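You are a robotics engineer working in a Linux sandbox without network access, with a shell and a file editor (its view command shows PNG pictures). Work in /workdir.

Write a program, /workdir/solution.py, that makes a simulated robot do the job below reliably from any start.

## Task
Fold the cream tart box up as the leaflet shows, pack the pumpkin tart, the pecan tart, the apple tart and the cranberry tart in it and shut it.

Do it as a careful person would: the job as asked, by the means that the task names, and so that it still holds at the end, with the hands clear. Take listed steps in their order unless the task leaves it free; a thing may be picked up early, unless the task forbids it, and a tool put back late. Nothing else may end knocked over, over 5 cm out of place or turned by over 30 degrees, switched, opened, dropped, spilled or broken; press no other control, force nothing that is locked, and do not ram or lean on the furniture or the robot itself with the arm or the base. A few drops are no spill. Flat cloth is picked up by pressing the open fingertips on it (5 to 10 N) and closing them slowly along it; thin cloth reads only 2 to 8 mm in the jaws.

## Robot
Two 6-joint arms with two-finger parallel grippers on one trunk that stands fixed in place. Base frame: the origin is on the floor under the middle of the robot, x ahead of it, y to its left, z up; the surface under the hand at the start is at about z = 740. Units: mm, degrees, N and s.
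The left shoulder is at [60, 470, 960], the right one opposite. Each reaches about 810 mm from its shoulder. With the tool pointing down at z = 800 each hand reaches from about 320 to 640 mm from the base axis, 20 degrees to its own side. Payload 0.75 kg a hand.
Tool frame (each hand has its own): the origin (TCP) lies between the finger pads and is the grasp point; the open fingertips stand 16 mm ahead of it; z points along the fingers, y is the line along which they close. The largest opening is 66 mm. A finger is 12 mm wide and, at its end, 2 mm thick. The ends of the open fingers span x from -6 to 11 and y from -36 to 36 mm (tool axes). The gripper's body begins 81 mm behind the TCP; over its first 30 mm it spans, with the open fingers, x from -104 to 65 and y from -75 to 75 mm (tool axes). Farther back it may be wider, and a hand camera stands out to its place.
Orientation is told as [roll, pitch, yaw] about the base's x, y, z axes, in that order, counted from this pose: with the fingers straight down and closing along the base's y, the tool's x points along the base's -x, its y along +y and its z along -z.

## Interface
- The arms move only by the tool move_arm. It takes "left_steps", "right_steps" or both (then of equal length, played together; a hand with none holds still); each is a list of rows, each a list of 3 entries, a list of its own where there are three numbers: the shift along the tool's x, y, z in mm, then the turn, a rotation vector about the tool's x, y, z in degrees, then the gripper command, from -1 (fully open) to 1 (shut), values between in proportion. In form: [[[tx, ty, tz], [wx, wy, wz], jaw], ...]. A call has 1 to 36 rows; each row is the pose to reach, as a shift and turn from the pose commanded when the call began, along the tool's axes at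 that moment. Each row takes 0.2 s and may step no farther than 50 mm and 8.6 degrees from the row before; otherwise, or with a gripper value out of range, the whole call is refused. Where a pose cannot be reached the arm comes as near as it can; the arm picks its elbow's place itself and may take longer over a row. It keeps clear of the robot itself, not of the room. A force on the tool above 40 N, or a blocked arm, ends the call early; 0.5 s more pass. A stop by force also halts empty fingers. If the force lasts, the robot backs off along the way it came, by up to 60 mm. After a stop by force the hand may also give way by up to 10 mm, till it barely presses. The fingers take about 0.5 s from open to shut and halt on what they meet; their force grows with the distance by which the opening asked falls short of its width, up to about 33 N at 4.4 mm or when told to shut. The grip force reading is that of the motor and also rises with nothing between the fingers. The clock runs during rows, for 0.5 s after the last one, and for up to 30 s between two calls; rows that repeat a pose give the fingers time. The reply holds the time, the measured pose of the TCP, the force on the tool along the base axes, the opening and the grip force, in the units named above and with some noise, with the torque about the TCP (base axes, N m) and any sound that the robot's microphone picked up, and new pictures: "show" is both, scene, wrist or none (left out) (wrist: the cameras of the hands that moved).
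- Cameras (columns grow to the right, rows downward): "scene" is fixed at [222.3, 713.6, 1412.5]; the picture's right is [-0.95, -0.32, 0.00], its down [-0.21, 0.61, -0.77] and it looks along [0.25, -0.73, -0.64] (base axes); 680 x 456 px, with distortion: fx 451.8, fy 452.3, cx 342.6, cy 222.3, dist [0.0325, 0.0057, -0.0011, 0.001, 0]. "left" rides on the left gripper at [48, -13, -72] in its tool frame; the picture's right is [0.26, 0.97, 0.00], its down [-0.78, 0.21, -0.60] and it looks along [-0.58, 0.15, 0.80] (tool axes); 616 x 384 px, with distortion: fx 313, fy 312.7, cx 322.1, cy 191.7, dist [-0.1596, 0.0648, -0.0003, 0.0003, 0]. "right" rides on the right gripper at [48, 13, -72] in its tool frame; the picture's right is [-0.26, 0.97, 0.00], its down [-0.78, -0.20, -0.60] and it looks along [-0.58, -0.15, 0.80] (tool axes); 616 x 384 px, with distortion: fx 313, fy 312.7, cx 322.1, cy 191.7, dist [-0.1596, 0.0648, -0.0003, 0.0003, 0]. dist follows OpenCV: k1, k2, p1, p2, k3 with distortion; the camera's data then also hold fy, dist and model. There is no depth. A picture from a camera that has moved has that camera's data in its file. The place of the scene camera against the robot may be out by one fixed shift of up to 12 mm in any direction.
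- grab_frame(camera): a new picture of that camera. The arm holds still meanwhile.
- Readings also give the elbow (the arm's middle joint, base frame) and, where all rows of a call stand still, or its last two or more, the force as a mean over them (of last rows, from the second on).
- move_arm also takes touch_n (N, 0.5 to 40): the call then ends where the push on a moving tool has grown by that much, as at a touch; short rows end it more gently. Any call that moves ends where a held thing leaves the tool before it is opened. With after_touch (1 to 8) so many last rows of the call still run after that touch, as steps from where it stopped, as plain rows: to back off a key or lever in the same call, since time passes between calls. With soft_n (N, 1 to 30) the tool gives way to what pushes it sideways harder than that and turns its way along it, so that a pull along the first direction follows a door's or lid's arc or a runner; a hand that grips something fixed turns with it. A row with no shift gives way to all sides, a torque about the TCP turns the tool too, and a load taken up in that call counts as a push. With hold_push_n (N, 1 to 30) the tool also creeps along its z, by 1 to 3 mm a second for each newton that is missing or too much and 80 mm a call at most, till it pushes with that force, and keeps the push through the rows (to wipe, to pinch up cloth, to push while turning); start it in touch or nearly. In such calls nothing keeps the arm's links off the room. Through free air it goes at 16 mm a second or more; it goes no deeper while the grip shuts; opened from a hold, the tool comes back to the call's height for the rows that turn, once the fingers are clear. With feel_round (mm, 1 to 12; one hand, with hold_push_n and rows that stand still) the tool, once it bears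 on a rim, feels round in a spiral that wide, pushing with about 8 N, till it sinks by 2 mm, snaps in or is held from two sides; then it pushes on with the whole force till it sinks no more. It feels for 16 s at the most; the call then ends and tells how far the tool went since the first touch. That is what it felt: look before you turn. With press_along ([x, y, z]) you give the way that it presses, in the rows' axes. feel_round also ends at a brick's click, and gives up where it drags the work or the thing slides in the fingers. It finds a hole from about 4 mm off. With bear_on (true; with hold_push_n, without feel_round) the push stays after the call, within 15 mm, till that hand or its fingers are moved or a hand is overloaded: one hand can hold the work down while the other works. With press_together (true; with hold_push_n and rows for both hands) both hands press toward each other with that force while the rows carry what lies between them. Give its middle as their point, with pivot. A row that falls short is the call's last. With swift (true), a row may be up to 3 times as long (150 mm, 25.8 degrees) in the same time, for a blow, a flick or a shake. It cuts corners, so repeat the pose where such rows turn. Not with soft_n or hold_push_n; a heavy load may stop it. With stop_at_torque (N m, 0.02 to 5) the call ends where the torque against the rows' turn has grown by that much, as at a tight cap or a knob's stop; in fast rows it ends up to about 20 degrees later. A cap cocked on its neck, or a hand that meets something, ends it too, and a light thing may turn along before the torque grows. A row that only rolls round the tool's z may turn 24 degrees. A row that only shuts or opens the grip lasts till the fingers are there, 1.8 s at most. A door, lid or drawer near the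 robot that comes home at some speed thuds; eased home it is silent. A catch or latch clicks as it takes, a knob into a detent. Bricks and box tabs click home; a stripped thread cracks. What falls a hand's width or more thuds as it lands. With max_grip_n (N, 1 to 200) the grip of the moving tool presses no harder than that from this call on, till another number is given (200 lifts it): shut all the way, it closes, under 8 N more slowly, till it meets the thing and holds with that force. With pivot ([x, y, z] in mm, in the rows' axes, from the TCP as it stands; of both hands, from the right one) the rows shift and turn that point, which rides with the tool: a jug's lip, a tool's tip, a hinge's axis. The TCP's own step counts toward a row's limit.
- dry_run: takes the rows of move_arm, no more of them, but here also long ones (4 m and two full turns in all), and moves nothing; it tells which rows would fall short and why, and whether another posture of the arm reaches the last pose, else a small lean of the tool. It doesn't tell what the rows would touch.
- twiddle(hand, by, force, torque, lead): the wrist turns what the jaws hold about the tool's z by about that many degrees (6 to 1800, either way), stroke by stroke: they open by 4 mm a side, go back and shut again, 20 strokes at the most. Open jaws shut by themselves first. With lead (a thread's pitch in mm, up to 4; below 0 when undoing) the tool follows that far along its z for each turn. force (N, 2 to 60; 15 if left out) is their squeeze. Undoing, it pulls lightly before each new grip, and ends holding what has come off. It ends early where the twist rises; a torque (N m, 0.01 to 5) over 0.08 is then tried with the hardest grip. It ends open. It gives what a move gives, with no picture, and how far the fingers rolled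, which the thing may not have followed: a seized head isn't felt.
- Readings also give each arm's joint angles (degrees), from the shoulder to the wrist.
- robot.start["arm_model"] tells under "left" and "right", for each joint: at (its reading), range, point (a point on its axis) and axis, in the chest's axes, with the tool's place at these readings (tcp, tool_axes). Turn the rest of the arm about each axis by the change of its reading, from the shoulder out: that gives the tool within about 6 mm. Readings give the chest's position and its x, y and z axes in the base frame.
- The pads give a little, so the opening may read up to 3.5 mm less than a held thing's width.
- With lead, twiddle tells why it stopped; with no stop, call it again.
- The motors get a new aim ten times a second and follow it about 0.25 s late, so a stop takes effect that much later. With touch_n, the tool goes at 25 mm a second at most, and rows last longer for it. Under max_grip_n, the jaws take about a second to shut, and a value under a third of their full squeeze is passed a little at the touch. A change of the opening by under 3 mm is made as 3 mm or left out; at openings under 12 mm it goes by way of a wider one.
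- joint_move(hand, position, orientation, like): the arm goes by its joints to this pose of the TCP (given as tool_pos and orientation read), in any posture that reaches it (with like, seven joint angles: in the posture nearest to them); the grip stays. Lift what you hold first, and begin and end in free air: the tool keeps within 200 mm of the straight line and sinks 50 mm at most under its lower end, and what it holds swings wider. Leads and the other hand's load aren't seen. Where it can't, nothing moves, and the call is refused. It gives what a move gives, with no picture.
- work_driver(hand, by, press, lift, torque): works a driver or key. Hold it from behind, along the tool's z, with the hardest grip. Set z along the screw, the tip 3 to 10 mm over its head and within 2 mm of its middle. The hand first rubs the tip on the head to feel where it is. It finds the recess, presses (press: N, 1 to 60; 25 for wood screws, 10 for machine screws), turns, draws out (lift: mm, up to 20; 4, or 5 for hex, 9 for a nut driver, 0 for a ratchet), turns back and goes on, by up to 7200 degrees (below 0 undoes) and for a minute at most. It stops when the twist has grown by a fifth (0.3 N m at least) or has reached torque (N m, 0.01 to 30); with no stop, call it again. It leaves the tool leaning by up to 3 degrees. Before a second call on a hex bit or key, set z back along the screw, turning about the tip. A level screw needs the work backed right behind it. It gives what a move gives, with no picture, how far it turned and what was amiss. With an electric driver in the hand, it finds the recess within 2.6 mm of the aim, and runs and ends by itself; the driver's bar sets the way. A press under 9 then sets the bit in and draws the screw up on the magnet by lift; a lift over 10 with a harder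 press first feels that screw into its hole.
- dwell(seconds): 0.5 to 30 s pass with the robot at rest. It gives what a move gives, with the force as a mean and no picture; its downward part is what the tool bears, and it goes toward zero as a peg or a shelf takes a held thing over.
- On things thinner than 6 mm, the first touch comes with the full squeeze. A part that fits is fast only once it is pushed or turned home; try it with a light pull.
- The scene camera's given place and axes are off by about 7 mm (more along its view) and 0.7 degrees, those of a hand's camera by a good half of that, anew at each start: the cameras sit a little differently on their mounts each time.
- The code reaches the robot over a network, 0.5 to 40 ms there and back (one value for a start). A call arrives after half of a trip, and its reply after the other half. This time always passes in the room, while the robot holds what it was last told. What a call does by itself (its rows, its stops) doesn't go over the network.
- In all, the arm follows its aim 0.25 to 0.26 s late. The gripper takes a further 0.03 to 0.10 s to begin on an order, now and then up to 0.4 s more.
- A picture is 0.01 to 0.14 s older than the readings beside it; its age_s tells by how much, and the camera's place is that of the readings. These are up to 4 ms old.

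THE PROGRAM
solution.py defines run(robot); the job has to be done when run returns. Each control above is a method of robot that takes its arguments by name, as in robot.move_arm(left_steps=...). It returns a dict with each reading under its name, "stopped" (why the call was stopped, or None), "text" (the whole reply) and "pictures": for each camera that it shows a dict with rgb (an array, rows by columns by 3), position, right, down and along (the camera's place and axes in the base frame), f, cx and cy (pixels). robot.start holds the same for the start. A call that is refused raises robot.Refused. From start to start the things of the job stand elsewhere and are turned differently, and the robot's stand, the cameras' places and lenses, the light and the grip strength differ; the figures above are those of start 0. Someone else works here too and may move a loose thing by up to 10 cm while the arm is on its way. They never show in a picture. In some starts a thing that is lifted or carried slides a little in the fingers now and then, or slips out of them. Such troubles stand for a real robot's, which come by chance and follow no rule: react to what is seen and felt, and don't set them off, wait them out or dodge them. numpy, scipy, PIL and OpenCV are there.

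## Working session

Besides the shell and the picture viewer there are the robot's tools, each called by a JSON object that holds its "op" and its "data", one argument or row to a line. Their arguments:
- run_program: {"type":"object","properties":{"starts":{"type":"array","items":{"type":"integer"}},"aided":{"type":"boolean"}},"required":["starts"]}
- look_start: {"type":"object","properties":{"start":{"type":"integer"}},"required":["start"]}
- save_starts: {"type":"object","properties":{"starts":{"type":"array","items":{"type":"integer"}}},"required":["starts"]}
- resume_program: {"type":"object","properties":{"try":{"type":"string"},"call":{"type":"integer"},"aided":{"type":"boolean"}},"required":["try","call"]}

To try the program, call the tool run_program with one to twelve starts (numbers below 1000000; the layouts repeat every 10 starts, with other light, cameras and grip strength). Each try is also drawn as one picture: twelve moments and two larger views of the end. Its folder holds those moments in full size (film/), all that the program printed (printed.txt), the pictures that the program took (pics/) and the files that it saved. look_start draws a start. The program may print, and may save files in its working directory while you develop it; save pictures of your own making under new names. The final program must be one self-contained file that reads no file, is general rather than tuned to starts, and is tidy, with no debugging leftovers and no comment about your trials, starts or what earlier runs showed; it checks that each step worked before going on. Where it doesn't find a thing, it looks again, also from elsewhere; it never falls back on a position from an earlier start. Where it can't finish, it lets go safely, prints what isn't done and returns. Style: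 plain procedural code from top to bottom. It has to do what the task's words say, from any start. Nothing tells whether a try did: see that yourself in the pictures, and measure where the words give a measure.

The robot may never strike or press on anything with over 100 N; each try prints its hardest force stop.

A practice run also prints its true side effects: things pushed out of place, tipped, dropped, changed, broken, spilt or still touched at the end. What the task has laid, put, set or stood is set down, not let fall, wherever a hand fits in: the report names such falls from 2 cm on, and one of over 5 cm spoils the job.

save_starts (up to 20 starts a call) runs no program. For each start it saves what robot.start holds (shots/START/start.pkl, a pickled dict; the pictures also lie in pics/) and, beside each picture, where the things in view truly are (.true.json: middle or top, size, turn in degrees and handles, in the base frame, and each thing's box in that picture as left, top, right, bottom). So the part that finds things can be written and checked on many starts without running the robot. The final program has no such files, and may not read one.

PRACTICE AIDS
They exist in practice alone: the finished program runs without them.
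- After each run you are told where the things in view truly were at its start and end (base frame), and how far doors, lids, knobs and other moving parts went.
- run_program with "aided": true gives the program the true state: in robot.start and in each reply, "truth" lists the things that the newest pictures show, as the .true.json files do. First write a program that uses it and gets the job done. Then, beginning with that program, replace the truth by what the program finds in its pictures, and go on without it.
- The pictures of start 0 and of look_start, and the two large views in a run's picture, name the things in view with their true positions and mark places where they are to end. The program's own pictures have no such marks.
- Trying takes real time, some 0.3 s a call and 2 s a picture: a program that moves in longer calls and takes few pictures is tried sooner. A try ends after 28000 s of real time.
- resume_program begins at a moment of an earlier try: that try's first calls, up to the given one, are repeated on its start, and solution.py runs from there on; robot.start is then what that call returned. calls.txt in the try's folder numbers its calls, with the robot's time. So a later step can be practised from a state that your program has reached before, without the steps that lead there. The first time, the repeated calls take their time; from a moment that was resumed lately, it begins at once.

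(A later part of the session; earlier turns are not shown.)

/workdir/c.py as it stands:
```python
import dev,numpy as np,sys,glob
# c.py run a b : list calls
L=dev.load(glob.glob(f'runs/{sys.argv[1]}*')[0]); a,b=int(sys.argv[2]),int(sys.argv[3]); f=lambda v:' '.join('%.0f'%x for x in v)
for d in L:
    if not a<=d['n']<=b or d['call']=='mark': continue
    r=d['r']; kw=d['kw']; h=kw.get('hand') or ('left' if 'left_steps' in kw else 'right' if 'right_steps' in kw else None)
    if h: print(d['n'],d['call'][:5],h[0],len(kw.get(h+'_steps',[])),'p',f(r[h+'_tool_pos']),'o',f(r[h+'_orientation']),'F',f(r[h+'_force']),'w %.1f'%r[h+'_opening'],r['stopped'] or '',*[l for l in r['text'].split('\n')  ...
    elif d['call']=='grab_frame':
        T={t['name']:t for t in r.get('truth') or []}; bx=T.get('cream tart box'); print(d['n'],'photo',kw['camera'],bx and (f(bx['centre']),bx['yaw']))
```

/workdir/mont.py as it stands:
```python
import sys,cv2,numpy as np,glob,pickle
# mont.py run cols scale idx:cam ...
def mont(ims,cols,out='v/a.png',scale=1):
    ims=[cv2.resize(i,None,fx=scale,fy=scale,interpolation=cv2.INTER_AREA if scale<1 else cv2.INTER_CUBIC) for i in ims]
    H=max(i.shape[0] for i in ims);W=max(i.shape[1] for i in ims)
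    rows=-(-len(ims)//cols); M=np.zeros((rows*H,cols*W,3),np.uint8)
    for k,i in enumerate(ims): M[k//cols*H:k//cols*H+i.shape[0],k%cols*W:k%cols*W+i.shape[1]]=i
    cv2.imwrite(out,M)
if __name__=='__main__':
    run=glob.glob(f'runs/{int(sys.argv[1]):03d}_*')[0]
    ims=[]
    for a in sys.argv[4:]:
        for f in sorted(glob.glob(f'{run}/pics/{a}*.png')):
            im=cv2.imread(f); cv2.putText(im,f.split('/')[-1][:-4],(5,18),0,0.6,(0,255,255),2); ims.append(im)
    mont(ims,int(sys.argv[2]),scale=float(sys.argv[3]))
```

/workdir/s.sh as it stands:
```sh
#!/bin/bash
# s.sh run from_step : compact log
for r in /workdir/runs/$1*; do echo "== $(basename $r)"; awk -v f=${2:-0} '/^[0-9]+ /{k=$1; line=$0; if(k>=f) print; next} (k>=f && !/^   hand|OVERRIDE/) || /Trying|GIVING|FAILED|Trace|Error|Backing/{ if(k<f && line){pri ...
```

```bash
cd /workdir && cat src/h_shut.py && cat src/j_steps.py
```

```text
# ---------------------------------------------------------------- shutting the lid

def on_outside(box, name, y, off=0.0):
    R, t = box.places[name]
    return t + R @ [0, y, -CARD - off]


def over_corner(box, hinge, low, high, along, flip, touches, force=NO_FORCE):
    """A waypoint with one fingertip on each of two points."""
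    R = astride(hinge, np.degrees(np.arctan2((high - low)[2], (low - high) @ hinge[1])), along, flip)
    return spot((low + high) / 2 - R @ fingertip(0, 0), R, min(np.linalg.norm(high - low), OPEN), box, touches, force)


def shut_from_behind(angles, along, flip):
    """The shut fingers swing the lid up and let it back; now they can get at the back wall and stand it up.

    Only then do the wings pass the ears, so one finger stays on the wall while the other one tips the lid over.
    """
    hinge, start, way = hinge_frame(shape(angles), 'back wall'), np.array([angles['back wall'], angles['lid']]), []
    R = astride(hinge, 66, along, flip)
    # hinge angles, the fingertips' distance from the lid's hinge, push
    stages = ((start - [4, 2], 185, 0), (start - [4, 2], 130, 0), (start + [12, 5], 130, 0), ((60, 28), 130, 0), ((80, 30), 130, 1),
              ((62, 26), 130, 0), ((50, 24), 125, 0), ((50, 24), 12, 0), ((66, 24), 6, 2), ((82, 24), -7, 3), ((90, 24), -9, 4))
    for bends, reach, push in stages:
        now = shape(angles, zip(LID, bends))
        p = touching(now, 'lid' if reach > 0 else 'back wall', (0, 134 + min(reach, 130)), R, 0, 0)
        way.append(spot(p + max(0, reach - 130) * now.places['lid'][0][:, 1], R, 0, now, LID, -push * Y))
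    for lid, forward, down in ((33, 8, 0), (45, 8, 2), (53, 6, 3), (59, 2, 4), (68, 1, 4)):
        now = shape(angles, zip(LID, (90, lid)))
        wall, top = on_outside(now, 'back wall', 117), on_outside(now, 'lid', 182)
        way.append(over_corner(now, hinge, wall, top, along, flip, LID, -forward * Y - down * Z))
    p, R, width, *_ = way[-1]
    return way + [spot(p - 45 * R[:, 2], R, width, now, LID)]


def shut_from_the_front(angles, along, flip, lean):
    """The fingers press the front wall to the table; then they take the lid's corner, tuck the flap in and press the lid down."""
    def box(lid, flap):
        return shape(angles, zip(LID, (88, lid, flap)))

    hinge, flap, touches = hinge_frame(shape(angles), 'front wall'), min(angles['lid flap'], 88), FRONT + LID
    R = astride(hinge, 45, along, flip)
    wall, half_shut = standing(R, 0, 0, np.array([0, -77.5, 54.5])), box(59, flap)
    way = [spot(wall + by, R, 0, half_shut, FRONT, -press * Z)
           for by, press in (([0, -30, 50], 0), (12 * Z, 0), (0, 28), ([0, -6, 10], 0), ([0, -40, 20], 0), ([0, -40, 75], 0))]
    # the lid's and the flap's angles, the outer finger's place on the flap, and the fingers' gaps to flap and lid
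    for lid, bend, reach, off, above in ((60, flap, 32, 10, 12), (70, flap, 32, 10, 0), (70, flap, 32, 0, 0), (71, 90, 32, 0, 0),
                                         (72, 103, 32, 0, 0), (77, 100, 28, 0, 0), (81, 95, 20, 0, 0)):
        now = box(lid, bend)
        front, top = on_outside(now, 'lid flap', 286 + reach, off), on_outside(now, 'lid', 262, above)
        way.append(over_corner(now, hinge, front, top, along, flip, touches))
    R = astride(hinge, lean, along, flip)
    for lid in (81, 87, 94):
        way.append(spot(touching(box(lid, 90), 'lid', (0, 262), R, 52, -flip), R, 52, box(lid, 90), touches))
    return way + [raised(way[-1], 120)]


def plan_shut(angles, *_):
    front = [option(abs(along) / 6 + (lean - 15) / 5, shut_from_the_front(angles, along, flip, lean))
             for along, flip, lean in itertools.product(LEANS, FLIPS, (15, 28))]
    rear = [option(abs(along) / 6, shut_from_behind(angles, along, flip)) for along, flip in itertools.product(LEANS, FLIPS)]
    plan = task(front, rear, together=((slice(0, 3), slice(0, -1, 2)), (slice(2, None), slice(-3, None))))
    plan.boxes = [shape(angles), plan.boxes[-1]]
    return plan


def shut(chosen):
    front, rear, near, far = chosen.way, chosen.help, chosen.hand, OTHER[chosen.hand]
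    hover(far, rear, chosen.help_posture)
    job.holder = far
    hover(near, front, chosen.posture)
    glance(near)
    for hand in HANDS:
        grip(hand, 0)
    go(near, front[:2], step=20)
    go(near, slack(front[2:3]) + front[2:3], step=5, newtons=7)
    go(far, rear[:2], step=20)
    go(far, rear[2:5], step=14)
    wait(2)
    go(far, rear[5:8], step=14)
    for k in range(8, len(rear) - 2):
        go(far, [rear[k]], step=6, degrees=3, newtons=2)
        if np.linalg.norm((measured(far)[0] - arm[far].p) / [22, 22, 10]) > 1:
            go(far, slack(rear[k - 1:5:-1] + rear[2::-1]), step=10)
            raise Trouble('the lid jams')
    go(near, slack(front[2:4]), step=6, newtons=7)
    go(near, front[4:6], step=15)
    go(far, rear[-2:-1], step=6, degrees=3)
    for point in front[6:-1]:
        go(near, [point], step=5, degrees=3)
    move(near, [(None, None, None, -10 * Z)], rest=2)
    wait(3)
    go(far, rear[-1:], step=12)
    move(near, [(None, None, None, NO_FORCE)])
    shift(near, 20 * Z, step=4)
    lift_off(near, 120)


# ---------------------------------------------------------------- the leaflet's steps

def edge_height(name):
    R, t = folded(job.angles)[name]
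    return (t + R @ (PANELS[name].hinge + free_edge(name) * PANELS[name].outward))[2] - CARD


def add_step(steps, words, name, plan, act, done, after, top=None, follows=False):
    """after gives, for each hinge that the step may change, its lowest, its usual and its highest angle."""
    before = {**steps[-1].before, **{hinge: a[1] for hinge, a in steps[-1].after.items()}} if steps else job.angles
    step = SimpleNamespace(words=words, name=name, plan=plan, act=act, done=done, after=after, top=top, follows=follows)
    expect(step, before)
    steps.append(step)


def list_steps():
    steps = []

    def lifting(name, after):
        add_step(steps, f'lift the {name}', name, plan_pick, pick, lambda: edge_height(name) > 5, after)

    def folding(name, plan, act, least, after, top=None):
        add_step(steps, f'fold the {name}', name, plan, act, lambda: job.angles[name] >= least, after, top)

    for side in SIDES:
        lifting(side, {side: (0, 18, 45)})
        folding(side, plan_side, fold_side, 85, {**dict.fromkeys(family(side), (-55, -38, 10)), side: (0, 93, 120)}, 163)
    for ear in FRONT_EARS + BACK_EARS:
        folding(ear, plan_ear, fold_ear, 82, {ear: (-55, 88, 120), PANELS[ear].parent: (60, 83, 105)}, 153)
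    lifting('inner wall', {'front wall': (0, 0, 18), 'wall top': (0, 8, 20), 'inner wall': (0, 4, 40)})
    add_step(steps, 'fold the front wall', 'front wall', plan_raise, raise_front,
             lambda: job.angles['front wall'] > 15 and job.angles['wall top'] + job.angles['inner wall'] > 56,
             {'front wall': (0, 42, 80), 'wall top': (0, 68, 90), 'inner wall': (0, 18, 130)})
    add_step(steps, 'roll the inner wall in and lock it', 'inner wall', plan_roll, roll_front,
             lambda: bool(job.locked),
             {'front wall': (20, 90, 96), 'wall top': (0, 86, 90), 'inner wall': (20, 93, 185),
              **dict.fromkeys(SIDES, (75, 90, 96)), **dict.fromkeys(FRONT_EARS, (80, 90, 100))})
    lifting('lid flap', {'lid flap': (0, 19, 45)})
    lid = {'back wall': (0, 42, 66), 'lid': (-6, 14, 36), 'lid flap': (-30, 15, 36)}
    folding('back wall', plan_lift, lift_lid, 20, lid)
    for wing in WINGS:
        folding(wing, plan_wing, clamp_fold, 84, {**lid, 'lid flap': (-40, 0, 30), wing: (0, 89, 120)}, 168)
    folding('lid flap', plan_flap, clamp_fold, 58, {**lid, 'back wall': (0, 17, 60), 'lid flap': (-30, 72, 100)}, 138)
    for k, kind in enumerate(FILLINGS):
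        add_step(steps, f'pack the {kind} tart', kind, plan_put, pack, functools.partial(is_packed, kind), {}, follows=k > 0)
    add_step(steps, 'shut the lid', 'lid', plan_shut, shut, lambda: job.angles['back wall'] + job.angles['lid'] > 174,
             {'back wall': (10, 88, 93), 'lid': (10, 92, 98), 'lid flap': (60, 86, 100)}, follows=True)
    return steps


def retreat():
    """Open the fingers and take both hands up and away."""
    for hand in sorted(HANDS, key=lambda hand: hand == job.holder):
        try:
            move(hand, [(None, None, None, NO_FORCE)], newtons=13)
            if arm[hand].width < 25 and opening(hand) > 0.8:
                grip(hand, min(opening(hand) + 15, OPEN), rest=1, max_grip_n=200)
            shift(hand, 6 * Z)
            if air(hand, joints(hand), other=False) < 25:
                lift_off(hand, 120, back=25)
        except (Trouble, job.robot.Refused) as trouble:
            print(f'Backing off: {trouble}.')
    job.holder = None


def check(step, finished):
    """Look at what a step has done."""
    ranges = {hinge: (low, high) for hinge, (low, _, high) in step.after.items()}
    before, usual = dict(job.angles), {**job.angles, **{hinge: a[1] for hinge, a in step.after.items()}}
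    try:
        job.angles = usual if finished else before
        look(ranges, wide=not finished)
    except Trouble:
        job.angles = before if finished else usual
        look(ranges, wide=True)
    if step.act is pack:
        look_for_tarts([step.name] if finished else list(FILLINGS))
    if step.act is roll_front and job.clicks >= TABS and job.angles['front wall'] > 83:
        job.locked = tuple(step.after)
        job.angles.update({hinge: usual[hinge] for hinge in job.locked})


def carry_out(steps):
    """Do the first of these steps, and again if the pictures show that it has not held."""
    step, job.doubted, job.tried = steps[0], np.zeros(3), []
    for _ in range(6):
        if step.done():
            return
        finished = False
        try:
            if not step.follows:
                make_room(steps)
            if step.act is pack:
                pack(step.name)
            else:
                chosen = choose(step.plan(job.angles, step.name, step.top))
                job.tried.append((chosen.hand, chosen.way[1][1]))
                step.act(chosen)
            let_go()
            finished = True
        except (Trouble, job.robot.Refused) as trouble:
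            print(f'Trying to {step.words}: {trouble}.')
            retreat()
        check(step, finished)
        if step.top and finished and job.angles[step.name] > 50:
            step.top = min(step.top + 1.2 * (step.after[step.name][1] - job.angles[step.name]), 170)
    if not step.done():
        raise Trouble(f'could not {step.words}')
```

```bash
cd /workdir && for s in 33 34 37 39; do ./s.sh 088_start$s 20 200 | cut -c1-200 | tail -n +2 | grep -v "^      r tips \[-10[0-9]\|^      l tips \[[23]" | tail -12; done; tail -n 3 runs/088_start3*/out.txt | grep calls
```

```text
      l tips [64 97] [90 39] want [57 95] [83 37] F [10 -2] [-16  28] box [-0. -6. -0.] BW 91 L 14 LF 69 LLW 86 RLW 86 LBE 90 RBE 95 881
      l tips [ 57 109] [90 55] want [49 89] [83 37] F [26 15] [-19  26] box [ 1. -9. -0.] BW 91 L 14 LF 69 LLW 86 RLW 86 LBE 90 RBE 116 884
      l tips [65 96] [91 38] want [57 95] [83 37] F [2 2] [-10  25] box [ 2. -6. -0.] BW 91 L 14 LF 69 LLW 86 RLW 86 LBE 90 RBE 101 887
      l tips [87 46] [87 46] want [84 45] [84 45] F [1 2] [-2 19] box [ 1. -3. -0.] BW 78 L 13 LF 69 LLW 86 RLW 86 LBE 90 RBE 91 890
      l tips [94 46] [94 46] want [90 46] [90 46] F [-2 -5] [-4 20] box [ 1. -3. -0.] BW 68 L 13 LF 69 LLW 86 RLW 86 LBE 90 RBE 91 893
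      l tips [107  56] [107  56] want [105  55] [105  55] F [-1 -4] [ 0 21] box [ 1. -3. -0.] BW 57 L 13 LF 69 LLW 86 RLW 86 LBE 90 RBE 91 896
      l tips [122  54] [122  54] want [121  52] [121  52] F [-2 -5] [ 1 18] box [ 1. -3. -0.] BW 45 L 13 LF 69 LLW 86 RLW 86 LBE 90 RBE 91 899
      l tips [156 161] [156 161] want [152 161] [152 161] F [-3 -4] [ 1 19] box [ 1. -4. -0.] BW 53 L 14 LF 69 LLW 86 RLW 86 LBE 90 RBE 91 902
Trying to shut the lid: the lid jams.
   look 4 [349.5 -59.1  10.2] err [ 0.5  1.  -0.6] BW 43/43 L 14/14 n 934
GIVING UP too many tries
calls 940 robot s 1466.1 real s 2938 cpu 234 13:11:19
      l tips [63 99] [88 41] want [57 95] [83 37] F [10  0] [-15  32] box [ 0. -5. -1.] BW 90 L 13 LF 69 LLW 86 RLW 86 LBE 90 RBE 90 836
      l tips [ 58 107] [91 53] want [49 89] [83 37] F [22 13] [-14  27] box [ 3. -7. -2.] BW 91 L 13 LF 69 LLW 86 RLW 86 LBE 90 RBE 114 839
      l tips [64 95] [90 37] want [57 95] [83 37] F [2 2] [-7 25] box [ 3. -4. -2.] BW 91 L 13 LF 69 LLW 86 RLW 86 LBE 90 RBE 106 842
      l tips [88 44] [88 44] want [84 45] [84 45] F [0 1] [-1 20] box [ 3. -3. -2.] BW 71 L 13 LF 69 LLW 86 RLW 86 LBE 90 RBE 90 845
      l tips [94 45] [94 45] want [90 46] [90 46] F [-2 -4] [-1 19] box [ 3. -3. -2.] BW 62 L 13 LF 69 LLW 86 RLW 86 LBE 90 RBE 90 848
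      l tips [106  55] [106  55] want [105  55] [105  55] F [-3 -3] [ 1 18] box [ 3. -3. -2.] BW 52 L 13 LF 69 LLW 86 RLW 86 LBE 90 RBE 90 851
      l tips [122  54] [122  54] want [121  52] [121  52] F [-3 -5] [ 1 18] box [ 2. -3. -2.] BW 44 L 13 LF 69 LLW 86 RLW 86 LBE 90 RBE 90 854
      l tips [155 162] [155 162] want [152 161] [152 161] F [-2 -3] [ 2 18] box [ 2. -3. -2.] BW 51 L 13 LF 69 LLW 86 RLW 86 LBE 90 RBE 90 857
Trying to shut the lid: the lid jams.
   look 5 [385.3 -52.5   5. ] err [1.8 0.3 0.5] BW 35/34 n 891
GIVING UP too many tries
calls 896 robot s 1398.1 real s 2791 cpu 239 13:10:29
      r tips [-37  74] [-8 99] want [-65  74] [-36  99] F [1 2] [2 1] box [ 12. -30.   2.] BW 90 L 26 LF 83 LLW 86 RLW 82 LBE 91 RBE 93 907
      r tips [-39  66] [-12  88] want [-67  66] [-40  89] F [0 1] [1 2] box [ 12. -30.   2.] BW 90 L 26 LF 83 LLW 86 RLW 82 LBE 91 RBE 93 910
      r tips [-41  63] [-14  79] want [-69  63] [-42  80] F [-4  2] [2 3] box [ 12. -30.   2.] BW 90 L 26 LF 89 LLW 86 RLW 82 LBE 91 RBE 93 913
      r tips [-62  69] [-13  82] want [-92  67] [-42  81] F [-5  2] [4 3] box [ 12. -31.   2.] BW 90 L 23 LF 126 LLW 86 RLW 82 LBE 91 RBE 93 916
      r tips [-64  55] [-14  69] want [-94  54] [-44  68] F [-1  3] [1 2] box [ 12. -31.   2.] BW 89 L 26 LF 139 LLW 86 RLW 82 LBE 91 RBE 93 919
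      r tips [-63  43] [-13  56] want [-95  39] [-45  52] F [-1  8] [2 2] box [ 12. -31.   2.] BW 88 L 26 LF 144 LLW 86 RLW 82 LBE 91 RBE 93 922
      hold [  2.9 -32.7   2.3] WT 93 IW 86 BW 88 L 27 LF 144 n 925
      l tips [ 97 110] [142  74] want [ 66 109] [111  72] F [-2 -2] [ 0 10] box [ 12. -31.   2.] BW 70 L 25 LF 86 LLW 86 RLW 82 LBE 91 RBE 90 928
   look failed
   look failed
GIVING UP the box is not where or as it should be
calls 973 robot s 1469.8 real s 2970 cpu 263 13:10:29
      l tips [64 97] [90 39] want [57 95] [83 37] F [ 9 -2] [-16  30] box [ 1. -5. -1.] BW 91 L 14 LF 63 LLW 86 RLW 84 LBE 89 RBE 92 908
      l tips [ 58 108] [91 53] want [49 89] [83 37] F [23 11] [-15  26] box [ 5. -7. -2.] BW 91 L 14 LF 63 LLW 86 RLW 84 LBE 89 RBE 114 911
      l tips [66 95] [92 38] want [57 95] [83 37] F [1 2] [-8 24] box [ 5. -5. -2.] BW 91 L 14 LF 63 LLW 86 RLW 84 LBE 89 RBE 94 914
      l tips [90 45] [90 45] want [84 45] [84 45] F [1 1] [ 1 17] box [ 2. -5. -2.] BW 83 L 14 LF 63 LLW 86 RLW 84 LBE 89 RBE 90 917
      l tips [96 46] [96 46] want [90 46] [90 46] F [-2  0] [ 1 18] box [ 2. -5. -2.] BW 77 L 14 LF 63 LLW 86 RLW 84 LBE 89 RBE 90 920
      l tips [110  56] [110  56] want [105  55] [105  55] F [-2 -4] [ 0 18] box [ 2. -5. -2.] BW 63 L 14 LF 63 LLW 86 RLW 84 LBE 89 RBE 90 923
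      l tips [126  53] [126  53] want [121  52] [121  52] F [-2 -4] [-1 18] box [ 2. -5. -2.] BW 50 L 14 LF 63 LLW 86 RLW 84 LBE 89 RBE 90 926
      l tips [158 161] [158 161] want [152 161] [152 161] F [-3 -1] [ 0 19] box [ 2. -5. -2.] BW 55 L 14 LF 63 LLW 86 RLW 84 LBE 89 RBE 90 929
Trying to shut the lid: the lid jams.
   look 4 [379.1 -62.1   5.5] err [ 1.1  0.8 -0. ] BW 43/42 L 14/14 n 960
GIVING UP too many tries
calls 965 robot s 1493.8 real s 3018 cpu 246 13:10:55
calls 896 robot s 1421.4 real s 2877 cpu 263 13:10:55
calls 870 robot s 1383.0 real s 2764 cpu 221 13:10:29
calls 975 robot s 1498.9 real s 3020 cpu 257 13:10:53
calls 940 robot s 1466.1 real s 2938 cpu 234 13:11:19
calls 896 robot s 1398.1 real s 2791 cpu 239 13:10:29
calls 980 robot s 1517.0 real s 3007 cpu 252 13:10:29
calls 725 robot s 1171.0 real s 2518 cpu 169 13:10:54
calls 973 robot s 1469.8 real s 2970 cpu 263 13:10:29
calls 770 robot s 1225.9 real s 2630 cpu 173 13:11:19
calls 965 robot s 1493.8 real s 3018 cpu 246 13:10:55
```

```bash
cd /workdir && for s in 31 35 36 38; do ./s.sh 088_start$s 99 230 ; done; for s in 30 33 34 37 39; do ./s.sh 088_start$s 99 200 | grep -v "shut the lid"; done
```

```text
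== 088_start31
20 shut the lid n 799 t 1326
Trying to shut the lid: the left arm was stopped: stopped in row 4 (right hand): the force on the tool passed its limit at 50 N (the readings are from after the stop); the commanded pose is now the measured one.
GIVING UP the box is not where or as it should be
Traceback (most recent call last):
== 088_start35
20 shut the lid n 840 t 1374
Trying to shut the lid: the lid jams.
GIVING UP the box is not where or as it should be
== 088_start36
10 roll the inner wall in and lock it n 459 t 770
GIVING UP too many tries
== 088_start38
10 roll the inner wall in and lock it n 493 t 794
GIVING UP too many tries
== 088_start30
GIVING UP too many tries
== 088_start33
GIVING UP too many tries
== 088_start34
GIVING UP too many tries
== 088_start37
16 pack the pumpkin tart n 654 t 1075
Trying to pack the pumpkin tart: the pumpkin tart is not where it was.
GIVING UP the box is not where or as it should be
== 088_start39
15 fold the lid flap n 663 t 1107
Trying to fold the lid flap: the box is not where it was.
GIVING UP too many tries
```

```bash
cd /workdir && cat src/b_box.py && ./s.sh 088_start34 20 200 | cut -c1-200 | head -22; ./s.sh 088_start31 20 200 | cut -c1-200 | head -40
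```

```text
# ---------------------------------------------------------------- the box

SIDES = ('left side', 'right side')
FRONT = ('front wall', 'wall top', 'inner wall')
LID = ('back wall', 'lid', 'lid flap')
WINGS = ('left lid wing', 'right lid wing')
FRONT_EARS = ('left front ear', 'right front ear')
BACK_EARS = ('left back ear', 'right back ear')
CARD = 1.5                  # half the card's thickness


def cut_blank():
    """The panels of the flat blank: x runs across it, y toward the lid, from the middle of the floor."""
    panels = {}

    def add(name, parent, hinge, outward, outline):
        outline = np.array([(x, y, 0.0) for x, y in outline])
        if np.cross(outline, np.roll(outline, -1, 0))[:, 2].sum() < 0:
            outline = outline[::-1]
        panels[name] = SimpleNamespace(parent=parent, hinge=np.array([*hinge, 0.0]), outline=outline,
                                       outward=np.array([*outward, 0.0]), axis=np.cross([*outward, 0.0], Z))

    def both(half):
        return half + [(-x, y) for x, y in half[::-1]]

    add('floor', None, (0, 0), (0, 1), both([(81.5, -81.5), (81.5, 81.5)]))
    add('front wall', 'floor', (0, -81.5), (0, -1), both([(82.7, -81.5), (82.7, -132.5)]))
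    add('wall top', 'front wall', (0, -132.5), (0, -1), both([(78.5, -132.5), (78.5, -138.7)]))
    add('inner wall', 'wall top', (0, -138.7), (0, -1), both([(78.5, -138.7), (75.6, -187.2)]))
    add('back wall', 'floor', (0, 81.5), (0, 1), both([(81.4, 81.5), (81.4, 134)]))
    add('lid', 'back wall', (0, 134), (0, 1), both([(77.7, 134), (77.7, 286)]))
    add('lid flap', 'lid', (0, 286), (0, 1), both([(72.5, 286), (60.5, 328.9)]))
    side = ((81.5, -78), (132.2, -78), (132.2, 78), (81.5, 78))
    ear = ((84.5, 78), (130.3, 78), (130.3, 117.1), (120.3, 137.2), (84.5, 137.2))
    wing = ((77.7, 139.5), (85.8, 141.6), (94.9, 147.6), (106.3, 161.2), (119.8, 186.2), (119.9, 262.7), (77.7, 279.4))
    for s, name in ((-1, 'left'), (1, 'right')):
        add(f'{name} side', 'floor', (s * 81.5, 0), (s, 0), [(s * x, y) for x, y in side])
        for t, end in ((-1, 'front'), (1, 'back')):
            add(f'{name} {end} ear', f'{name} side', (s * 107, t * 78), (0, t), [(s * x, t * y) for x, y in ear])
        add(f'{name} lid wing', 'lid', (s * 77.7, 215), (s, 0), [(s * x, y) for x, y in wing])
    return panels


PANELS = cut_blank()


def folded(angles):
    """For each panel, the turn and shift that take it from the flat blank to its place in the box's frame."""
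    places = {'floor': (np.eye(3), CARD * Z)}
    for name, panel in list(PANELS.items())[1:]:
        R, t = places[panel.parent]
        Q = turn(panel.axis, angles[name])
        places[name] = (R @ Q, t + R @ (panel.hinge - Q @ panel.hinge))
    return places


def panel_blocks(angles, without=()):
    return [block(R, t, PANELS[name].outline.min(0) - CARD * Z, PANELS[name].outline.max(0) + CARD * Z)
            for name, (R, t) in folded(angles).items() if name not in without]


def frame(pose):
    """Axes and origin of a frame that stands on the table at (x, y, yaw)."""
    pose = np.asarray(pose, float)
    return turn(Z, pose[..., 2]), pose * [1, 1, 0] + TABLE * Z


def box_blocks():
    if job.pose is None:
        return []
    Q, t = frame(job.pose)
    return [(Q @ R, t + Q @ middle, half) for R, middle, half in panel_blocks(job.angles)]
== 088_start34
20 shut the lid n 779 t 1294
      r tips [-107  105] [-107  105] want [-108  106] [-108  106] F [-1  0] [0 1] box [-3. -0. -0.] BW 23 L 10 LF 69 LLW 86 RLW 86 LBE 90 RBE 89 789
      r tips [-76  66] [-76  66] want [-78  68] [-78  68] F [-1  2] [0 2] box [-3. -0. -0.] BW 23 L 10 LF 69 LLW 86 RLW 86 LBE 90 RBE 89 792
      r tips [-76  56] [-76  56] want [-78  56] [-78  56] F [-1  2] [-1  2] box [-3. -0. -0.] BW 23 L 10 LF 69 LLW 86 RLW 86 LBE 90 RBE 89 795
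      r tips [-76  55] [-76  55] want [-78  56] [-78  56] F [ 1 18] [-1  0] box [-3. -0. -0.] BW 23 L 10 LF 69 LLW 86 RLW 86 LBE 90 RBE 89 798
      l tips [301  92] [301  92] want [301  92] [301  92] F [-1 -2] [ 3 19] box [-3. -0. -0.] BW 23 L 10 LF 69 LLW 86 RLW 86 LBE 90 RBE 89 801
      l tips [253  68] [253  68] want [252  68] [252  68] F [1 2] [ 4 19] box [-3. -0. -0.] BW 23 L 10 LF 69 LLW 86 RLW 86 LBE 90 RBE 89 804
      l tips [214 128] [214 128] want [211 128] [211 128] F [ 1 -3] [ 4 18] box [-3. -0. -0.] BW 35 L 14 LF 69 LLW 86 RLW 86 LBE 90 RBE 89 807
      l tips [116 177] [116 177] want [115 177] [115 177] F [3 1] [ 3 20] box [-4. -0. -0.] BW 65 L 20 LF 69 LLW 86 RLW 86 LBE 90 RBE 89 810
      l tips [ 48 177] [ 48 177] want [ 48 176] [ 48 176] F [4 1] [ 3 19] box [-4. -0. -0.] BW 84 L 24 LF 69 LLW 86 RLW 86 LBE 90 RBE 89 813
      hold [-3.5 -0.7 -0.2] BW 84 L 24 n 815
      l tips [113 178] [113 178] want [113 178] [113 178] F [-2 -3] [ 3 18] box [-4. -0. -0.] BW 65 L 21 LF 69 LLW 86 RLW 86 LBE 90 RBE 89 818
      l tips [154 162] [154 162] want [152 161] [152 161] F [-1 -2] [ 3 18] box [-4. -0. -0.] BW 54 L 18 LF 69 LLW 86 RLW 86 LBE 90 RBE 89 821
      l tips [124  53] [124  53] want [121  52] [121  52] F [2 2] [ 2 19] box [-4. -0. -0.] BW 48 L 15 LF 69 LLW 86 RLW 86 LBE 90 RBE 89 824
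      l tips [106  54] [106  54] want [105  55] [105  55] F [3 2] [ 2 19] box [-4. -0. -0.] BW 64 L 15 LF 69 LLW 86 RLW 86 LBE 90 RBE 89 827
      l tips [90 51] [90 51] want [90 46] [90 46] F [5 7] [ 3 19] box [-4. -0. -0.] BW 82 L 14 LF 69 LLW 86 RLW 86 LBE 90 RBE 89 830
      l tips [85 45] [85 45] want [84 45] [84 45] F [5 2] [ 3 20] box [-4. -0. -0.] BW 87 L 14 LF 69 LLW 86 RLW 86 LBE 90 RBE 89 833
      l tips [63 99] [88 41] want [57 95] [83 37] F [10  0] [-15  32] box [ 0. -5. -1.] BW 90 L 13 LF 69 LLW 86 RLW 86 LBE 90 RBE 90 836
      l tips [ 58 107] [91 53] want [49 89] [83 37] F [22 13] [-14  27] box [ 3. -7. -2.] BW 91 L 13 LF 69 LLW 86 RLW 86 LBE 90 RBE 114 839
      l tips [64 95] [90 37] want [57 95] [83 37] F [2 2] [-7 25] box [ 3. -4. -2.] BW 91 L 13 LF 69 LLW 86 RLW 86 LBE 90 RBE 106 842
      l tips [88 44] [88 44] want [84 45] [84 45] F [0 1] [-1 20] box [ 3. -3. -2.] BW 71 L 13 LF 69 LLW 86 RLW 86 LBE 90 RBE 90 845
== 088_start31
20 shut the lid n 799 t 1326
      r tips [-106  107] [-106  107] want [-108  107] [-108  107] F [ 3 -2] [1 1] box [ 2. -1.  1.] BW 23 L 11 LF 67 LLW 84 RLW 86 LBE 91 RBE 91 813
      r tips [-79  68] [-79  68] want [-78  69] [-78  69] F [-3  2] [0 0] box [ 2. -1.  1.] BW 23 L 11 LF 67 LLW 84 RLW 86 LBE 91 RBE 91 816
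      r tips [-78  56] [-78  56] want [-78  57] [-78  57] F [-3  2] [0 0] box [ 2. -1.  1.] BW 23 L 11 LF 67 LLW 84 RLW 86 LBE 91 RBE 91 819
      r tips [-78  55] [-78  55] want [-78  57] [-78  57] F [ 2 18] [1 1] box [ 2. -1.  1.] BW 23 L 11 LF 67 LLW 84 RLW 86 LBE 91 RBE 91 822
      l tips [298 101] [298 101] want [297 101] [297 101] F [-1  2] [ 3 19] box [ 2. -1.  1.] BW 23 L 11 LF 67 LLW 84 RLW 86 LBE 91 RBE 91 825
      l tips [250  75] [250  75] want [249  74] [249  74] F [0 1] [ 4 20] box [ 2. -1.  1.] BW 23 L 11 LF 67 LLW 84 RLW 86 LBE 91 RBE 91 828
      l tips [208 133] [208 133] want [207 132] [207 132] F [ 0 -2] [ 4 20] box [ 2. -1.  1.] BW 37 L 14 LF 67 LLW 84 RLW 86 LBE 91 RBE 91 831
      l tips [116 177] [116 177] want [115 177] [115 177] F [ 1 -2] [ 4 20] box [ 2. -1.  1.] BW 65 L 21 LF 67 LLW 84 RLW 86 LBE 91 RBE 91 834
      l tips [ 48 177] [ 48 177] want [ 48 176] [ 48 176] F [2 2] [ 3 20] box [ 2. -1.  1.] BW 84 L 25 LF 67 LLW 84 RLW 86 LBE 91 RBE 91 837
      hold [ 2.1 -1.5  0.6] BW 84 L 25 LF 67 n 839
      l tips [116 178] [116 178] want [113 178] [113 178] F [ 0 -2] [ 4 19] box [ 3. -2.  1.] BW 65 L 21 LF 67 LLW 84 RLW 86 LBE 91 RBE 91 842
      l tips [155 162] [155 162] want [152 161] [152 161] F [1 2] [ 4 20] box [ 3. -2.  1.] BW 54 L 18 LF 67 LLW 84 RLW 86 LBE 91 RBE 91 845
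      l tips [126  52] [126  52] want [121  52] [121  52] F [1 2] [ 3 20] box [ 3. -2.  1.] BW 48 L 15 LF 67 LLW 84 RLW 86 LBE 91 RBE 91 848
      l tips [107  52] [107  52] want [105  55] [105  55] F [ 2 -3] [ 2 21] box [ 3. -2.  1.] BW 66 L 15 LF 67 LLW 84 RLW 86 LBE 91 RBE 91 851
      l tips [91 46] [91 46] want [90 46] [90 46] F [3 1] [ 2 22] box [ 3. -2.  1.] BW 82 L 15 LF 67 LLW 84 RLW 86 LBE 91 RBE 91 854
      l tips [84 44] [84 44] want [84 45] [84 45] F [5 2] [ 1 22] box [ 3. -2.  1.] BW 90 L 15 LF 67 LLW 84 RLW 86 LBE 91 RBE 91 857
Trying to shut the lid: the left arm was stopped: stopped in row 4 (right hand): the force on the tool passed its limit at 50 N (the readings are from after the stop); the commanded pose is now the me
   look failed
   look failed
GIVING UP the box is not where or as it should be
Traceback (most recent call last):
  File "/workdir/dev.py", line 58, in run
    try: f(P)
         ~^^^
  File "solution.py", line 2351, in trial
    for h in HANDS: park(h)
                    ~~~~^^^
  File "solution.py", line 927, in park
    travel(hand, parked(hand))
    ~~~~~~^^^^^^^^^^^^^^^^^^^^
  File "solution.py", line 392, in travel
    fly(hand, q)
    ~~~^^^^^^^^^
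  File "solution.py", line 401, in fly
    fly(hand, middle[np.abs(middle[:, 4]).clip(0, 30).argmax()])
    ~~~^^^^^^^^^^^^^^^^^^^^^^^^^^^^^^^^^^^^^^^^^^^^^^^^^^^^^^^^^
  File "solution.py", line 404, in fly
    swing(hand, q)
```

```bash
cd /workdir && ./s.sh 088_start37 20 200 | cut -c1-200 | head -32; ./s.sh 088_start35 20 200 | cut -c1-200 | head -40
```

```text
== 088_start37
16 pack the pumpkin tart n 654 t 1075
Trying to pack the pumpkin tart: the pumpkin tart is not where it was.
20 shut the lid n 810 t 1320
      r tips [-107  108] [-107  108] want [-108  107] [-108  107] F [ 2 -2] [0 1] box [ 3. -1.  1.] BW 24 L 10 LF 65 LLW 86 RLW 83 LBE 90 RBE 90 821
      r tips [-77  67] [-77  67] want [-78  69] [-78  69] F [-2  1] [-1  1] box [ 3. -1.  1.] BW 24 L 10 LF 65 LLW 86 RLW 83 LBE 90 RBE 90 824
      r tips [-76  56] [-76  56] want [-78  57] [-78  57] F [-4  3] [0 1] box [ 3. -1.  1.] BW 24 L 10 LF 65 LLW 86 RLW 83 LBE 90 RBE 90 827
      r tips [-74  54] [-74  54] want [-78  57] [-78  57] F [ 5 17] [0 1] box [ 3. -4.  1.] BW 24 L 10 LF 65 LLW 86 RLW 83 LBE 90 RBE 90 830
      l tips [303  97] [303  97] want [299  98] [299  98] F [-1  1] [ 5 17] box [ 3. -4.  1.] BW 24 L 10 LF 65 LLW 86 RLW 83 LBE 90 RBE 90 833
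      l tips [253  72] [253  72] want [250  72] [250  72] F [0 1] [ 5 17] box [ 3. -4.  1.] BW 24 L 10 LF 65 LLW 86 RLW 83 LBE 90 RBE 90 836
      l tips [212 132] [212 132] want [208 131] [208 131] F [-1 -3] [ 4 17] box [ 3. -4.  1.] BW 35 L 13 LF 65 LLW 86 RLW 83 LBE 90 RBE 90 839
      l tips [119 178] [119 178] want [115 177] [115 177] F [ 0 -3] [ 4 17] box [ 3. -4.  1.] BW 64 L 20 LF 65 LLW 86 RLW 83 LBE 90 RBE 90 842
      l tips [ 51 176] [ 51 176] want [ 48 176] [ 48 176] F [1 2] [ 3 19] box [ 3. -5.  1.] BW 83 L 24 LF 65 LLW 86 RLW 83 LBE 90 RBE 90 845
      hold [ 1.9 -5.7  1.3] WT 91 IW 88 BW 83 L 24 n 847
      l tips [119 178] [119 178] want [113 178] [113 178] F [-1 -2] [ 4 19] box [ 3. -5.  1.] BW 64 L 20 LF 65 LLW 86 RLW 83 LBE 90 RBE 90 850
      l tips [157 161] [157 161] want [152 161] [152 161] F [0 2] [ 5 18] box [ 3. -5.  1.] BW 52 L 18 LF 65 LLW 86 RLW 83 LBE 90 RBE 90 853
      l tips [126  53] [126  53] want [121  52] [121  52] F [1 2] [ 4 18] box [ 3. -5.  1.] BW 48 L 16 LF 65 LLW 86 RLW 83 LBE 90 RBE 90 856
      l tips [109  53] [109  53] want [105  55] [105  55] F [ 1 -2] [ 3 19] box [ 3. -5.  1.] BW 62 L 16 LF 65 LLW 86 RLW 83 LBE 90 RBE 90 859
      l tips [95 49] [95 49] want [90 46] [90 46] F [4 4] [ 4 18] box [ 3. -6.  1.] BW 79 L 14 LF 65 LLW 86 RLW 83 LBE 90 RBE 90 862
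      l tips [88 45] [88 45] want [84 45] [84 45] F [4 2] [ 4 19] box [ 3. -6.  1.] BW 86 L 14 LF 65 LLW 86 RLW 83 LBE 90 RBE 90 865
      l tips [57 96] [83 38] want [57 95] [83 37] F [ 3 -2] [ 0 20] box [ 3. -6.  1.] BW 90 L 31 LF 65 LLW 86 RLW 83 LBE 90 RBE 90 868
      l tips [50 91] [85 38] want [49 89] [83 37] F [6 0] [ 0 20] box [ 3. -6.  1.] BW 90 L 40 LF 65 LLW 86 RLW 83 LBE 90 RBE 90 871
      l tips [53 87] [93 38] want [44 84] [83 37] F [7 2] [ 1 20] box [ 4. -8.  0.] BW 91 L 40 LF 65 LLW 86 RLW 83 LBE 92 RBE 92 874
      l tips [53 87] [95 43] want [41 80] [83 37] F [8 7] [ 1 20] box [ 6. -8. -1.] BW 91 L 40 LF 65 LLW 86 RLW 83 LBE 93 RBE 93 877
      r tips [-66  57] [-66  57] want [-78  57] [-78  57] F [ 1 -3] [2 2] box [  6. -12.  -1.] BW 91 L 40 LF 65 LLW 86 RLW 83 LBE 93 RBE 93 880
      r tips [-70  67] [-70  67] want [-84  67] [-84  67] F [ 3 -3] [2 2] box [  7. -13.  -1.] BW 91 L 40 LF 65 LLW 86 RLW 83 LBE 93 RBE 93 883
      r tips [-103   78] [-103   78] want [-117   77] [-117   77] F [ 3 -2] [2 1] box [  7. -13.  -1.] BW 91 L 39 LF 65 LLW 86 RLW 83 LBE 93 RBE 93 886
      r tips [-105  131] [-105  131] want [-117  132] [-117  132] F [ 0 -3] [1 1] box [  7. -14.  -1.] BW 91 L 38 LF 65 LLW 86 RLW 83 LBE 93 RBE 93 889
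      l tips [53 86] [98 49] want [38 73] [83 37] F [3 7] [ 1 -2] box [  8. -17.  -1.] BW 91 L 40 LF 65 LLW 86 RLW 83 LBE 93 RBE 93 892
      r tips [-58 129] [  1 135] want [-79 127] [-18 133] F [-7  3] [5 4] box [ 15. -23.   0.] BW 90 L 22 LF 144 LLW 86 RLW 83 LBE 92 RBE 93 895
      r tips [-65  98] [-11 104] want [-89  97] [-35 103] F [0 3] [4 2] box [ 14. -25.   0.] BW 90 L 26 LF 142 LLW 86 RLW 83 LBE 91 RBE 93 898
      r tips [-60  90] [-11 103] want [-82  90] [-35 103] F [ 3 -2] [4 5] box [ 14. -25.   1.] BW 90 L 24 LF 132 LLW 86 RLW 82 LBE 91 RBE 93 901
== 088_start35
20 shut the lid n 840 t 1374
      r tips [-106  106] [-106  106] want [-108  106] [-108  106] F [-1  1] [0 0] box [-1. -1.  0.] BW 25 L 10 LF 62 LLW 84 RLW 84 LBE 90 RBE 90 852
      r tips [-77  68] [-77  68] want [-78  68] [-78  68] F [-1  1] [0 0] box [-1. -1.  0.] BW 25 L 10 LF 62 LLW 84 RLW 84 LBE 90 RBE 90 855
      r tips [-77  56] [-77  56] want [-78  56] [-78  56] F [-2  2] [ 0 -1] box [-1. -1.  0.] BW 25 L 10 LF 62 LLW 84 RLW 84 LBE 90 RBE 90 858
      r tips [-77  54] [-77  54] want [-78  56] [-78  56] F [-1 20] [ 1 -1] box [-1. -1.  0.] BW 25 L 10 LF 62 LLW 84 RLW 84 LBE 90 RBE 90 861
      l tips [298 101] [298 101] want [297 101] [297 101] F [-1  1] [ 1 18] box [-1. -1.  0.] BW 25 L 10 LF 62 LLW 84 RLW 84 LBE 90 RBE 90 864
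      l tips [250  76] [250  76] want [249  75] [249  75] F [0 3] [ 3 20] box [-1. -1.  0.] BW 25 L 10 LF 62 LLW 84 RLW 84 LBE 90 RBE 90 867
      l tips [208 133] [208 133] want [206 134] [206 134] F [ 1 -3] [ 2 19] box [-1. -1.  0.] BW 37 L 14 LF 62 LLW 84 RLW 84 LBE 90 RBE 90 870
      l tips [117 177] [117 177] want [115 177] [115 177] F [2 1] [ 1 19] box [-1. -1.  0.] BW 65 L 20 LF 63 LLW 84 RLW 84 LBE 90 RBE 90 873
      l tips [ 49 175] [ 49 175] want [ 48 176] [ 48 176] F [4 2] [ 2 18] box [-1. -1.  0.] BW 84 L 24 LF 63 LLW 84 RLW 84 LBE 90 RBE 90 876
      hold [-0.5 -1.1  0.3] BW 84 L 24 n 878
      l tips [114 179] [114 179] want [113 178] [113 178] F [-3 -2] [ 2 19] box [-1. -1.  0.] BW 66 L 21 LF 63 LLW 84 RLW 84 LBE 90 RBE 90 881
      l tips [153 162] [153 162] want [152 161] [152 161] F [-3 -2] [ 2 19] box [-1. -1.  0.] BW 54 L 18 LF 63 LLW 84 RLW 84 LBE 90 RBE 90 884
      l tips [124  52] [124  52] want [121  52] [121  52] F [2 2] [ 1 20] box [-1. -1.  0.] BW 50 L 15 LF 63 LLW 84 RLW 84 LBE 90 RBE 90 887
      l tips [108  53] [108  53] want [105  55] [105  55] F [ 2 -3] [ 1 19] box [-1. -1.  0.] BW 64 L 15 LF 63 LLW 84 RLW 84 LBE 90 RBE 90 890
      l tips [91 46] [91 46] want [90 46] [90 46] F [3 1] [ 1 20] box [-1. -1.  0.] BW 81 L 14 LF 63 LLW 84 RLW 84 LBE 90 RBE 90 893
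      l tips [86 43] [86 43] want [84 45] [84 45] F [4 3] [ 1 20] box [-1. -1.  0.] BW 88 L 14 LF 63 LLW 84 RLW 84 LBE 90 RBE 90 896
      l tips [ 63 101] [89 42] want [57 95] [83 37] F [10  0] [-13  29] box [ 2. -6.  0.] BW 91 L 14 LF 63 LLW 84 RLW 84 LBE 93 RBE 93 899
      l tips [ 59 106] [92 51] want [49 89] [83 37] F [22 11] [-13  26] box [ 1. -7.  0.] BW 91 L 14 LF 63 LLW 84 RLW 84 LBE 114 RBE 114 902
      l tips [63 97] [89 39] want [57 95] [83 37] F [5 5] [-8 25] box [ 2. -5.  0.] BW 91 L 14 LF 63 LLW 84 RLW 84 LBE 111 RBE 111 905
      l tips [87 45] [87 45] want [84 45] [84 45] F [0 1] [ 0 18] box [ 0. -3.  0.] BW 86 L 14 LF 63 LLW 84 RLW 84 LBE 91 RBE 90 908
      l tips [94 47] [94 47] want [90 46] [90 46] F [-1 -4] [-1 18] box [ 0. -3.  0.] BW 79 L 14 LF 63 LLW 84 RLW 84 LBE 90 RBE 90 911
      l tips [108  57] [108  57] want [105  55] [105  55] F [-1 -3] [ 0 19] box [ 0. -3.  0.] BW 65 L 14 LF 63 LLW 84 RLW 84 LBE 90 RBE 90 914
      l tips [124  55] [124  55] want [121  52] [121  52] F [ 0 -1] [-2 21] box [ 0. -3.  0.] BW 51 L 14 LF 63 LLW 84 RLW 84 LBE 90 RBE 90 917
      l tips [156 162] [156 162] want [152 161] [152 161] F [-2 -3] [ 0 20] box [ 0. -3.  0.] BW 56 L 15 LF 63 LLW 84 RLW 84 LBE 90 RBE 90 920
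      l tips [209 135] [209 135] want [206 134] [206 134] F [-1  2] [-1 20] box [ 0. -3.  0.] BW 43 L 14 LF 63 LLW 84 RLW 84 LBE 90 RBE 90 923
      l tips [251  77] [251  77] want [249  75] [249  75] F [-2  1] [ 0 20] box [ 0. -3.  0.] BW 43 L 14 LF 63 LLW 84 RLW 84 LBE 90 RBE 90 926
      l tips [300 102] [300 102] want [297 101] [297 101] F [ 0 -4] [-1 20] box [ 0. -3.  0.] BW 43 L 14 LF 63 LLW 84 RLW 84 LBE 90 RBE 90 929
Trying to shut the lid: the lid jams.
   look failed
   look failed
GIVING UP the box is not where or as it should be
calls 980 robot s 1517.0 real s 3007 cpu 252 13:10:29
```

```bash
cd /workdir && cat tail_dev.py | head -90; ls runs/088_start34/pics | tail -50 | tr '\n' ' '; python c.py 088_start34 830 842
```

```text
import sys, time, glob; sys.path.insert(0,'/workdir')
import dev
TRIES=4
STOP=None
OVERRIDE=False
TRACE=('s20',)
AB=lambda n:''.join(w[0] for w in n.split()).upper()
def true_state():
    T=job.robot.things; b=T.get('cream tart box')
    if not b: return None,{}
    p=np.array([*b['centre'][:2],b['yaw']],float); g0,g1=job.gauge
    p=np.r_[(turn(Z,g1[2]-g0[2])@((p-g0)*[1,1,0]))[:2]+g1[:2],p[2]+g1[2]-g0[2]]
    return p,{n:T['cream tart box '+n]['now'] for n in HINGES if 'cream tart box '+n in T}
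def compare(label):
    if not hasattr(job,'gauge'): return
    p,A=true_state()
    if p is None: print('  ',label,job.pose,' '.join(f'{AB(n)} {job.angles[n]:.0f}' for n in HINGES if abs(job.angles[n])>1.5)); return
    bad=[n for n in A if abs(A[n]-job.angles[n])>(4 if n not in ('wall top','inner wall') else 12)]
    print('  ',label,job.pose,'err',job.pose-p,' '.join(f"{AB(n)} {job.angles[n]:.0f}/{A.get(n,np.nan):.0f}"+'!'*(n in bad) for n in HINGES if n in bad or abs(job.angles[n]-job.shown.get(n,0))>2.5),'n',job.robot.n)
    job.shown=dict(job.angles)
    return p,A,bad
_look=look
def look(ranges=None,wide=False):
    tag=job.robot.tag; job.robot.tag='look'; job.asked=(ranges,wide); job.robot.mark('look'); failed=False
    try: views=_look(ranges,wide)
    except Trouble as e:
        job.fails=getattr(job,'fails',0)+1
        if not OVERRIDE or not job.robot.things or (job.fails==1 and sys._getframe(1).f_code.co_name=='check'): print('   look failed'); job.robot.tag=tag; raise
        print('   LOOK FAILED',e); views=[]; failed=True
    job.fails=0; r=compare(f'look {len(views)}'); job.robot.tag=tag
    if OVERRIDE and r:
        p,A,bad=r
        if failed or np.abs(job.pose-p).max()>7: print('   OVERRIDE pose'); job.pose=p
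        for n in bad:
            if failed or abs(A[n]-job.angles[n])>10: print('   OVERRIDE',n); job.angles[n]=A[n]
    return views
_drag=drag
def drag(path): print('   drag',path[0],path[-1],'n',job.robot.n); _drag(path)
_carry=carry
def carry(path): print('   carry',path[0],path[-1],'n',job.robot.n); _carry(path)
_choose=choose
def choose(plan):
    c=_choose(plan); print('   hand',c.hand,'cost %.1f clear %.0f'%(c.cost,c.clear),'posture',c.posture,'n',job.robot.n); return c
_tarts=look_for_tarts
def look_for_tarts(kinds):
    tag=job.robot.tag; job.robot.tag='tarts'; job.asked=kinds; job.robot.mark('tarts')
    try: _tarts(kinds)
    finally:
        job.robot.tag=tag; T=job.robot.things
        print('   tarts',*[f"{k} {in_frame(job.pose,job.tarts[k])[:2]}"+(f" err {job.tarts[k]-T[k+' tart']['centre']}" if k+' tart' in T else '') for k in kinds if k in job.tarts],'n',job.robot.n)
_wait=wait
def wait(seconds):
    _wait(seconds)
    if seconds>=2 and job.robot.things: peek()
def peek(label='hold'):
    tag=job.robot.tag; job.robot.tag='peek'; job.robot.grab_frame(camera='scene'); job.robot.tag=tag; p,A=true_state()
    if p is not None: print('     ',label,p-job.pose,' '.join(f'{AB(n)} {A[n]:.0f}' for n in A if abs(A[n]-job.angles[n])>4),'n',job.robot.n)
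_go=go
def go(hand,way,**o):
    if job.robot.tag not in TRACE or (hand==job.holder and job.robot.tag!='s20'): return _go(hand,way,**o)
    for pt in way:
        _go(hand,[pt],**o); tag=job.robot.tag; job.robot.tag='peek'; job.robot.grab_frame(camera='scene')
        if tag=='s20': job.robot.grab_frame(camera=OTHER[hand])
        job.robot.tag=tag; p,A=true_state()
        Q,t=frame(p if p is not None else job.pose); P,R=measured(hand); w=opening(hand)
        tips=sorted([((P+R@fingertip(w,s)-t)@Q)[1:] for s in (1,-1)],key=lambda v:v[0]); want=sorted([(pt[0]+pt[1]@fingertip(pt[2],s))[1:] for s in (1,-1)],key=lambda v:v[0])
        print('     ',hand[0],'tips',*[np.round(v).astype(int) for v in tips],'want',*[np.round(v).astype(int) for v in want],'F',*[np.round(job.reply[h+'_force']@Q)[1:].astype(int) for h in (hand,OTHER[hand])],
              'box',np.round((p-job.pose)@Q) if p is not None else '',' '.join(f'{AB(n)} {A[n]:.0f}' for n in (LID+WINGS+BACK_EARS if tag=='s20' else FRONT+SIDES+FRONT_EARS) if n in A),job.robot.n)
_check=check
def check(step,finished):
    if step.act is shut and TRACE: job.tries=9
    _check(step,finished); job.tries=getattr(job,'tries',0)+1
    if job.tries>=TRIES and not step.done(): raise Trouble('too many tries')
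_lock=lock_front
def lock_front(hand):
    if job.robot.things: peek('rolled')
    c=job.clicks; r=_lock(hand); print('      clicks',job.clicks-c,'n',job.robot.n); return r
def trial(robot):
    if robot.start['time_s']>1:
        d,first=dev.find_mark(robot.start); job.angles=dict.fromkeys(PANELS,0.); steps=list_steps()[int(d['tag'][4:]):]
        dev.restore(globals(),first); dev.restore(globals(),d); job.robot,job.reply=robot,robot.start
        robot.things={**d['things'],**robot.things}; robot.n=d['n']; robot.mark('surveyed')
    else:
        begin(robot); steps=list_steps(); survey([job.first_views['scene']]); job.shown={}
        b=robot.things.get('cream tart box'); job.gauge=(np.array([*b['centre'][:2],b['yaw']],float) if b else job.pose.copy(),job.pose.copy())
        look_for_tarts(list(FILLINGS)); allot_slots(); robot.mark('surveyed')
    try:
        while steps:
            k=21-len(steps)
889_scene.json 889_scene.png 890_right.json 890_right.png 892_scene.json 892_scene.png 893_right.json 893_right.png 895_scene.json 895_scene.png 896_right.json 896_right.png 898_scene.json 898_scene.png 899_right.json 899_right.png 901_scene.json 901_scene.png 902_right.json 902_right.png 904_scene.json 904_scene.png 905_right.json 905_right.png 907_scene.json 907_scene.png 908_right.json 908_right.png 910_scene.json 910_scene.png 911_right.json 911_right.png 913_scene.json 913_scene.png 914_right.json 914_right.png 916_scene.json 916_scene.png 917_right.json 917_right.png 928_left.json 928_left.png 931_left.json 931_left.png 934_left.json 934_left.png 937_left.json 937_left.png 942_right.json 942_right.png 830 photo right ('381 -50 741', 7.0)
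831 move_ l 2 p 376 51 792 o -66 2 9 F -3 5 2 w 0.0 
832 photo scene ('381 -50 742', 7.0)
833 photo right ('381 -50 742', 7.0)
834 move_ l 5 p 383 38 818 o -66 2 9 F -3 10 -0 w 62.6 
835 photo scene ('385 -54 767', 6.0)
836 photo right ('385 -54 767', 6.0)
837 move_ l 4 p 387 34 830 o -59 1 9 F -10 21 13 w 63.3 
838 photo scene ('388 -56 771', 5.0)
839 photo right ('388 -56 771', 5.0)
840 move_ l 3 p 386 40 814 o -66 2 10 F 1 2 2 w 63.3 
841 photo scene ('388 -53 765', 5.0)
842 photo right ('388 -53 765', 5.0)
```

```bash
cd /workdir && cat m.py | head -40; python m.py 088_start34 2 1.0 832 833 835 836 838 839
```

```text
import sys,cv2,glob,numpy as np,dev
from mont import mont
# m.py run cols scale [call numbers | tags]
run=glob.glob(f'runs/{sys.argv[1]}*')[0]; cols=int(sys.argv[2]); scale=float(sys.argv[3]); rest=sys.argv[4:]; ims=[]
for d in dev.load(run):
    for c,p in (d['r'].get('pictures') or {}).items():
        if not rest or str(d['n']) in rest or d['tag'] in rest or any('-' in x and int(x.split('-')[0])<=d['n']<=int(x.split('-')[1]) for x in rest):
            im=np.ascontiguousarray(p['rgb'][...,::-1]); cv2.putText(im,f"{d['n']} {c} {d['tag']}",(5,22),0,.8,(0,255,255),2); ims.append(im)
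mont(ims,cols,scale=scale); print(len(ims))
6
```

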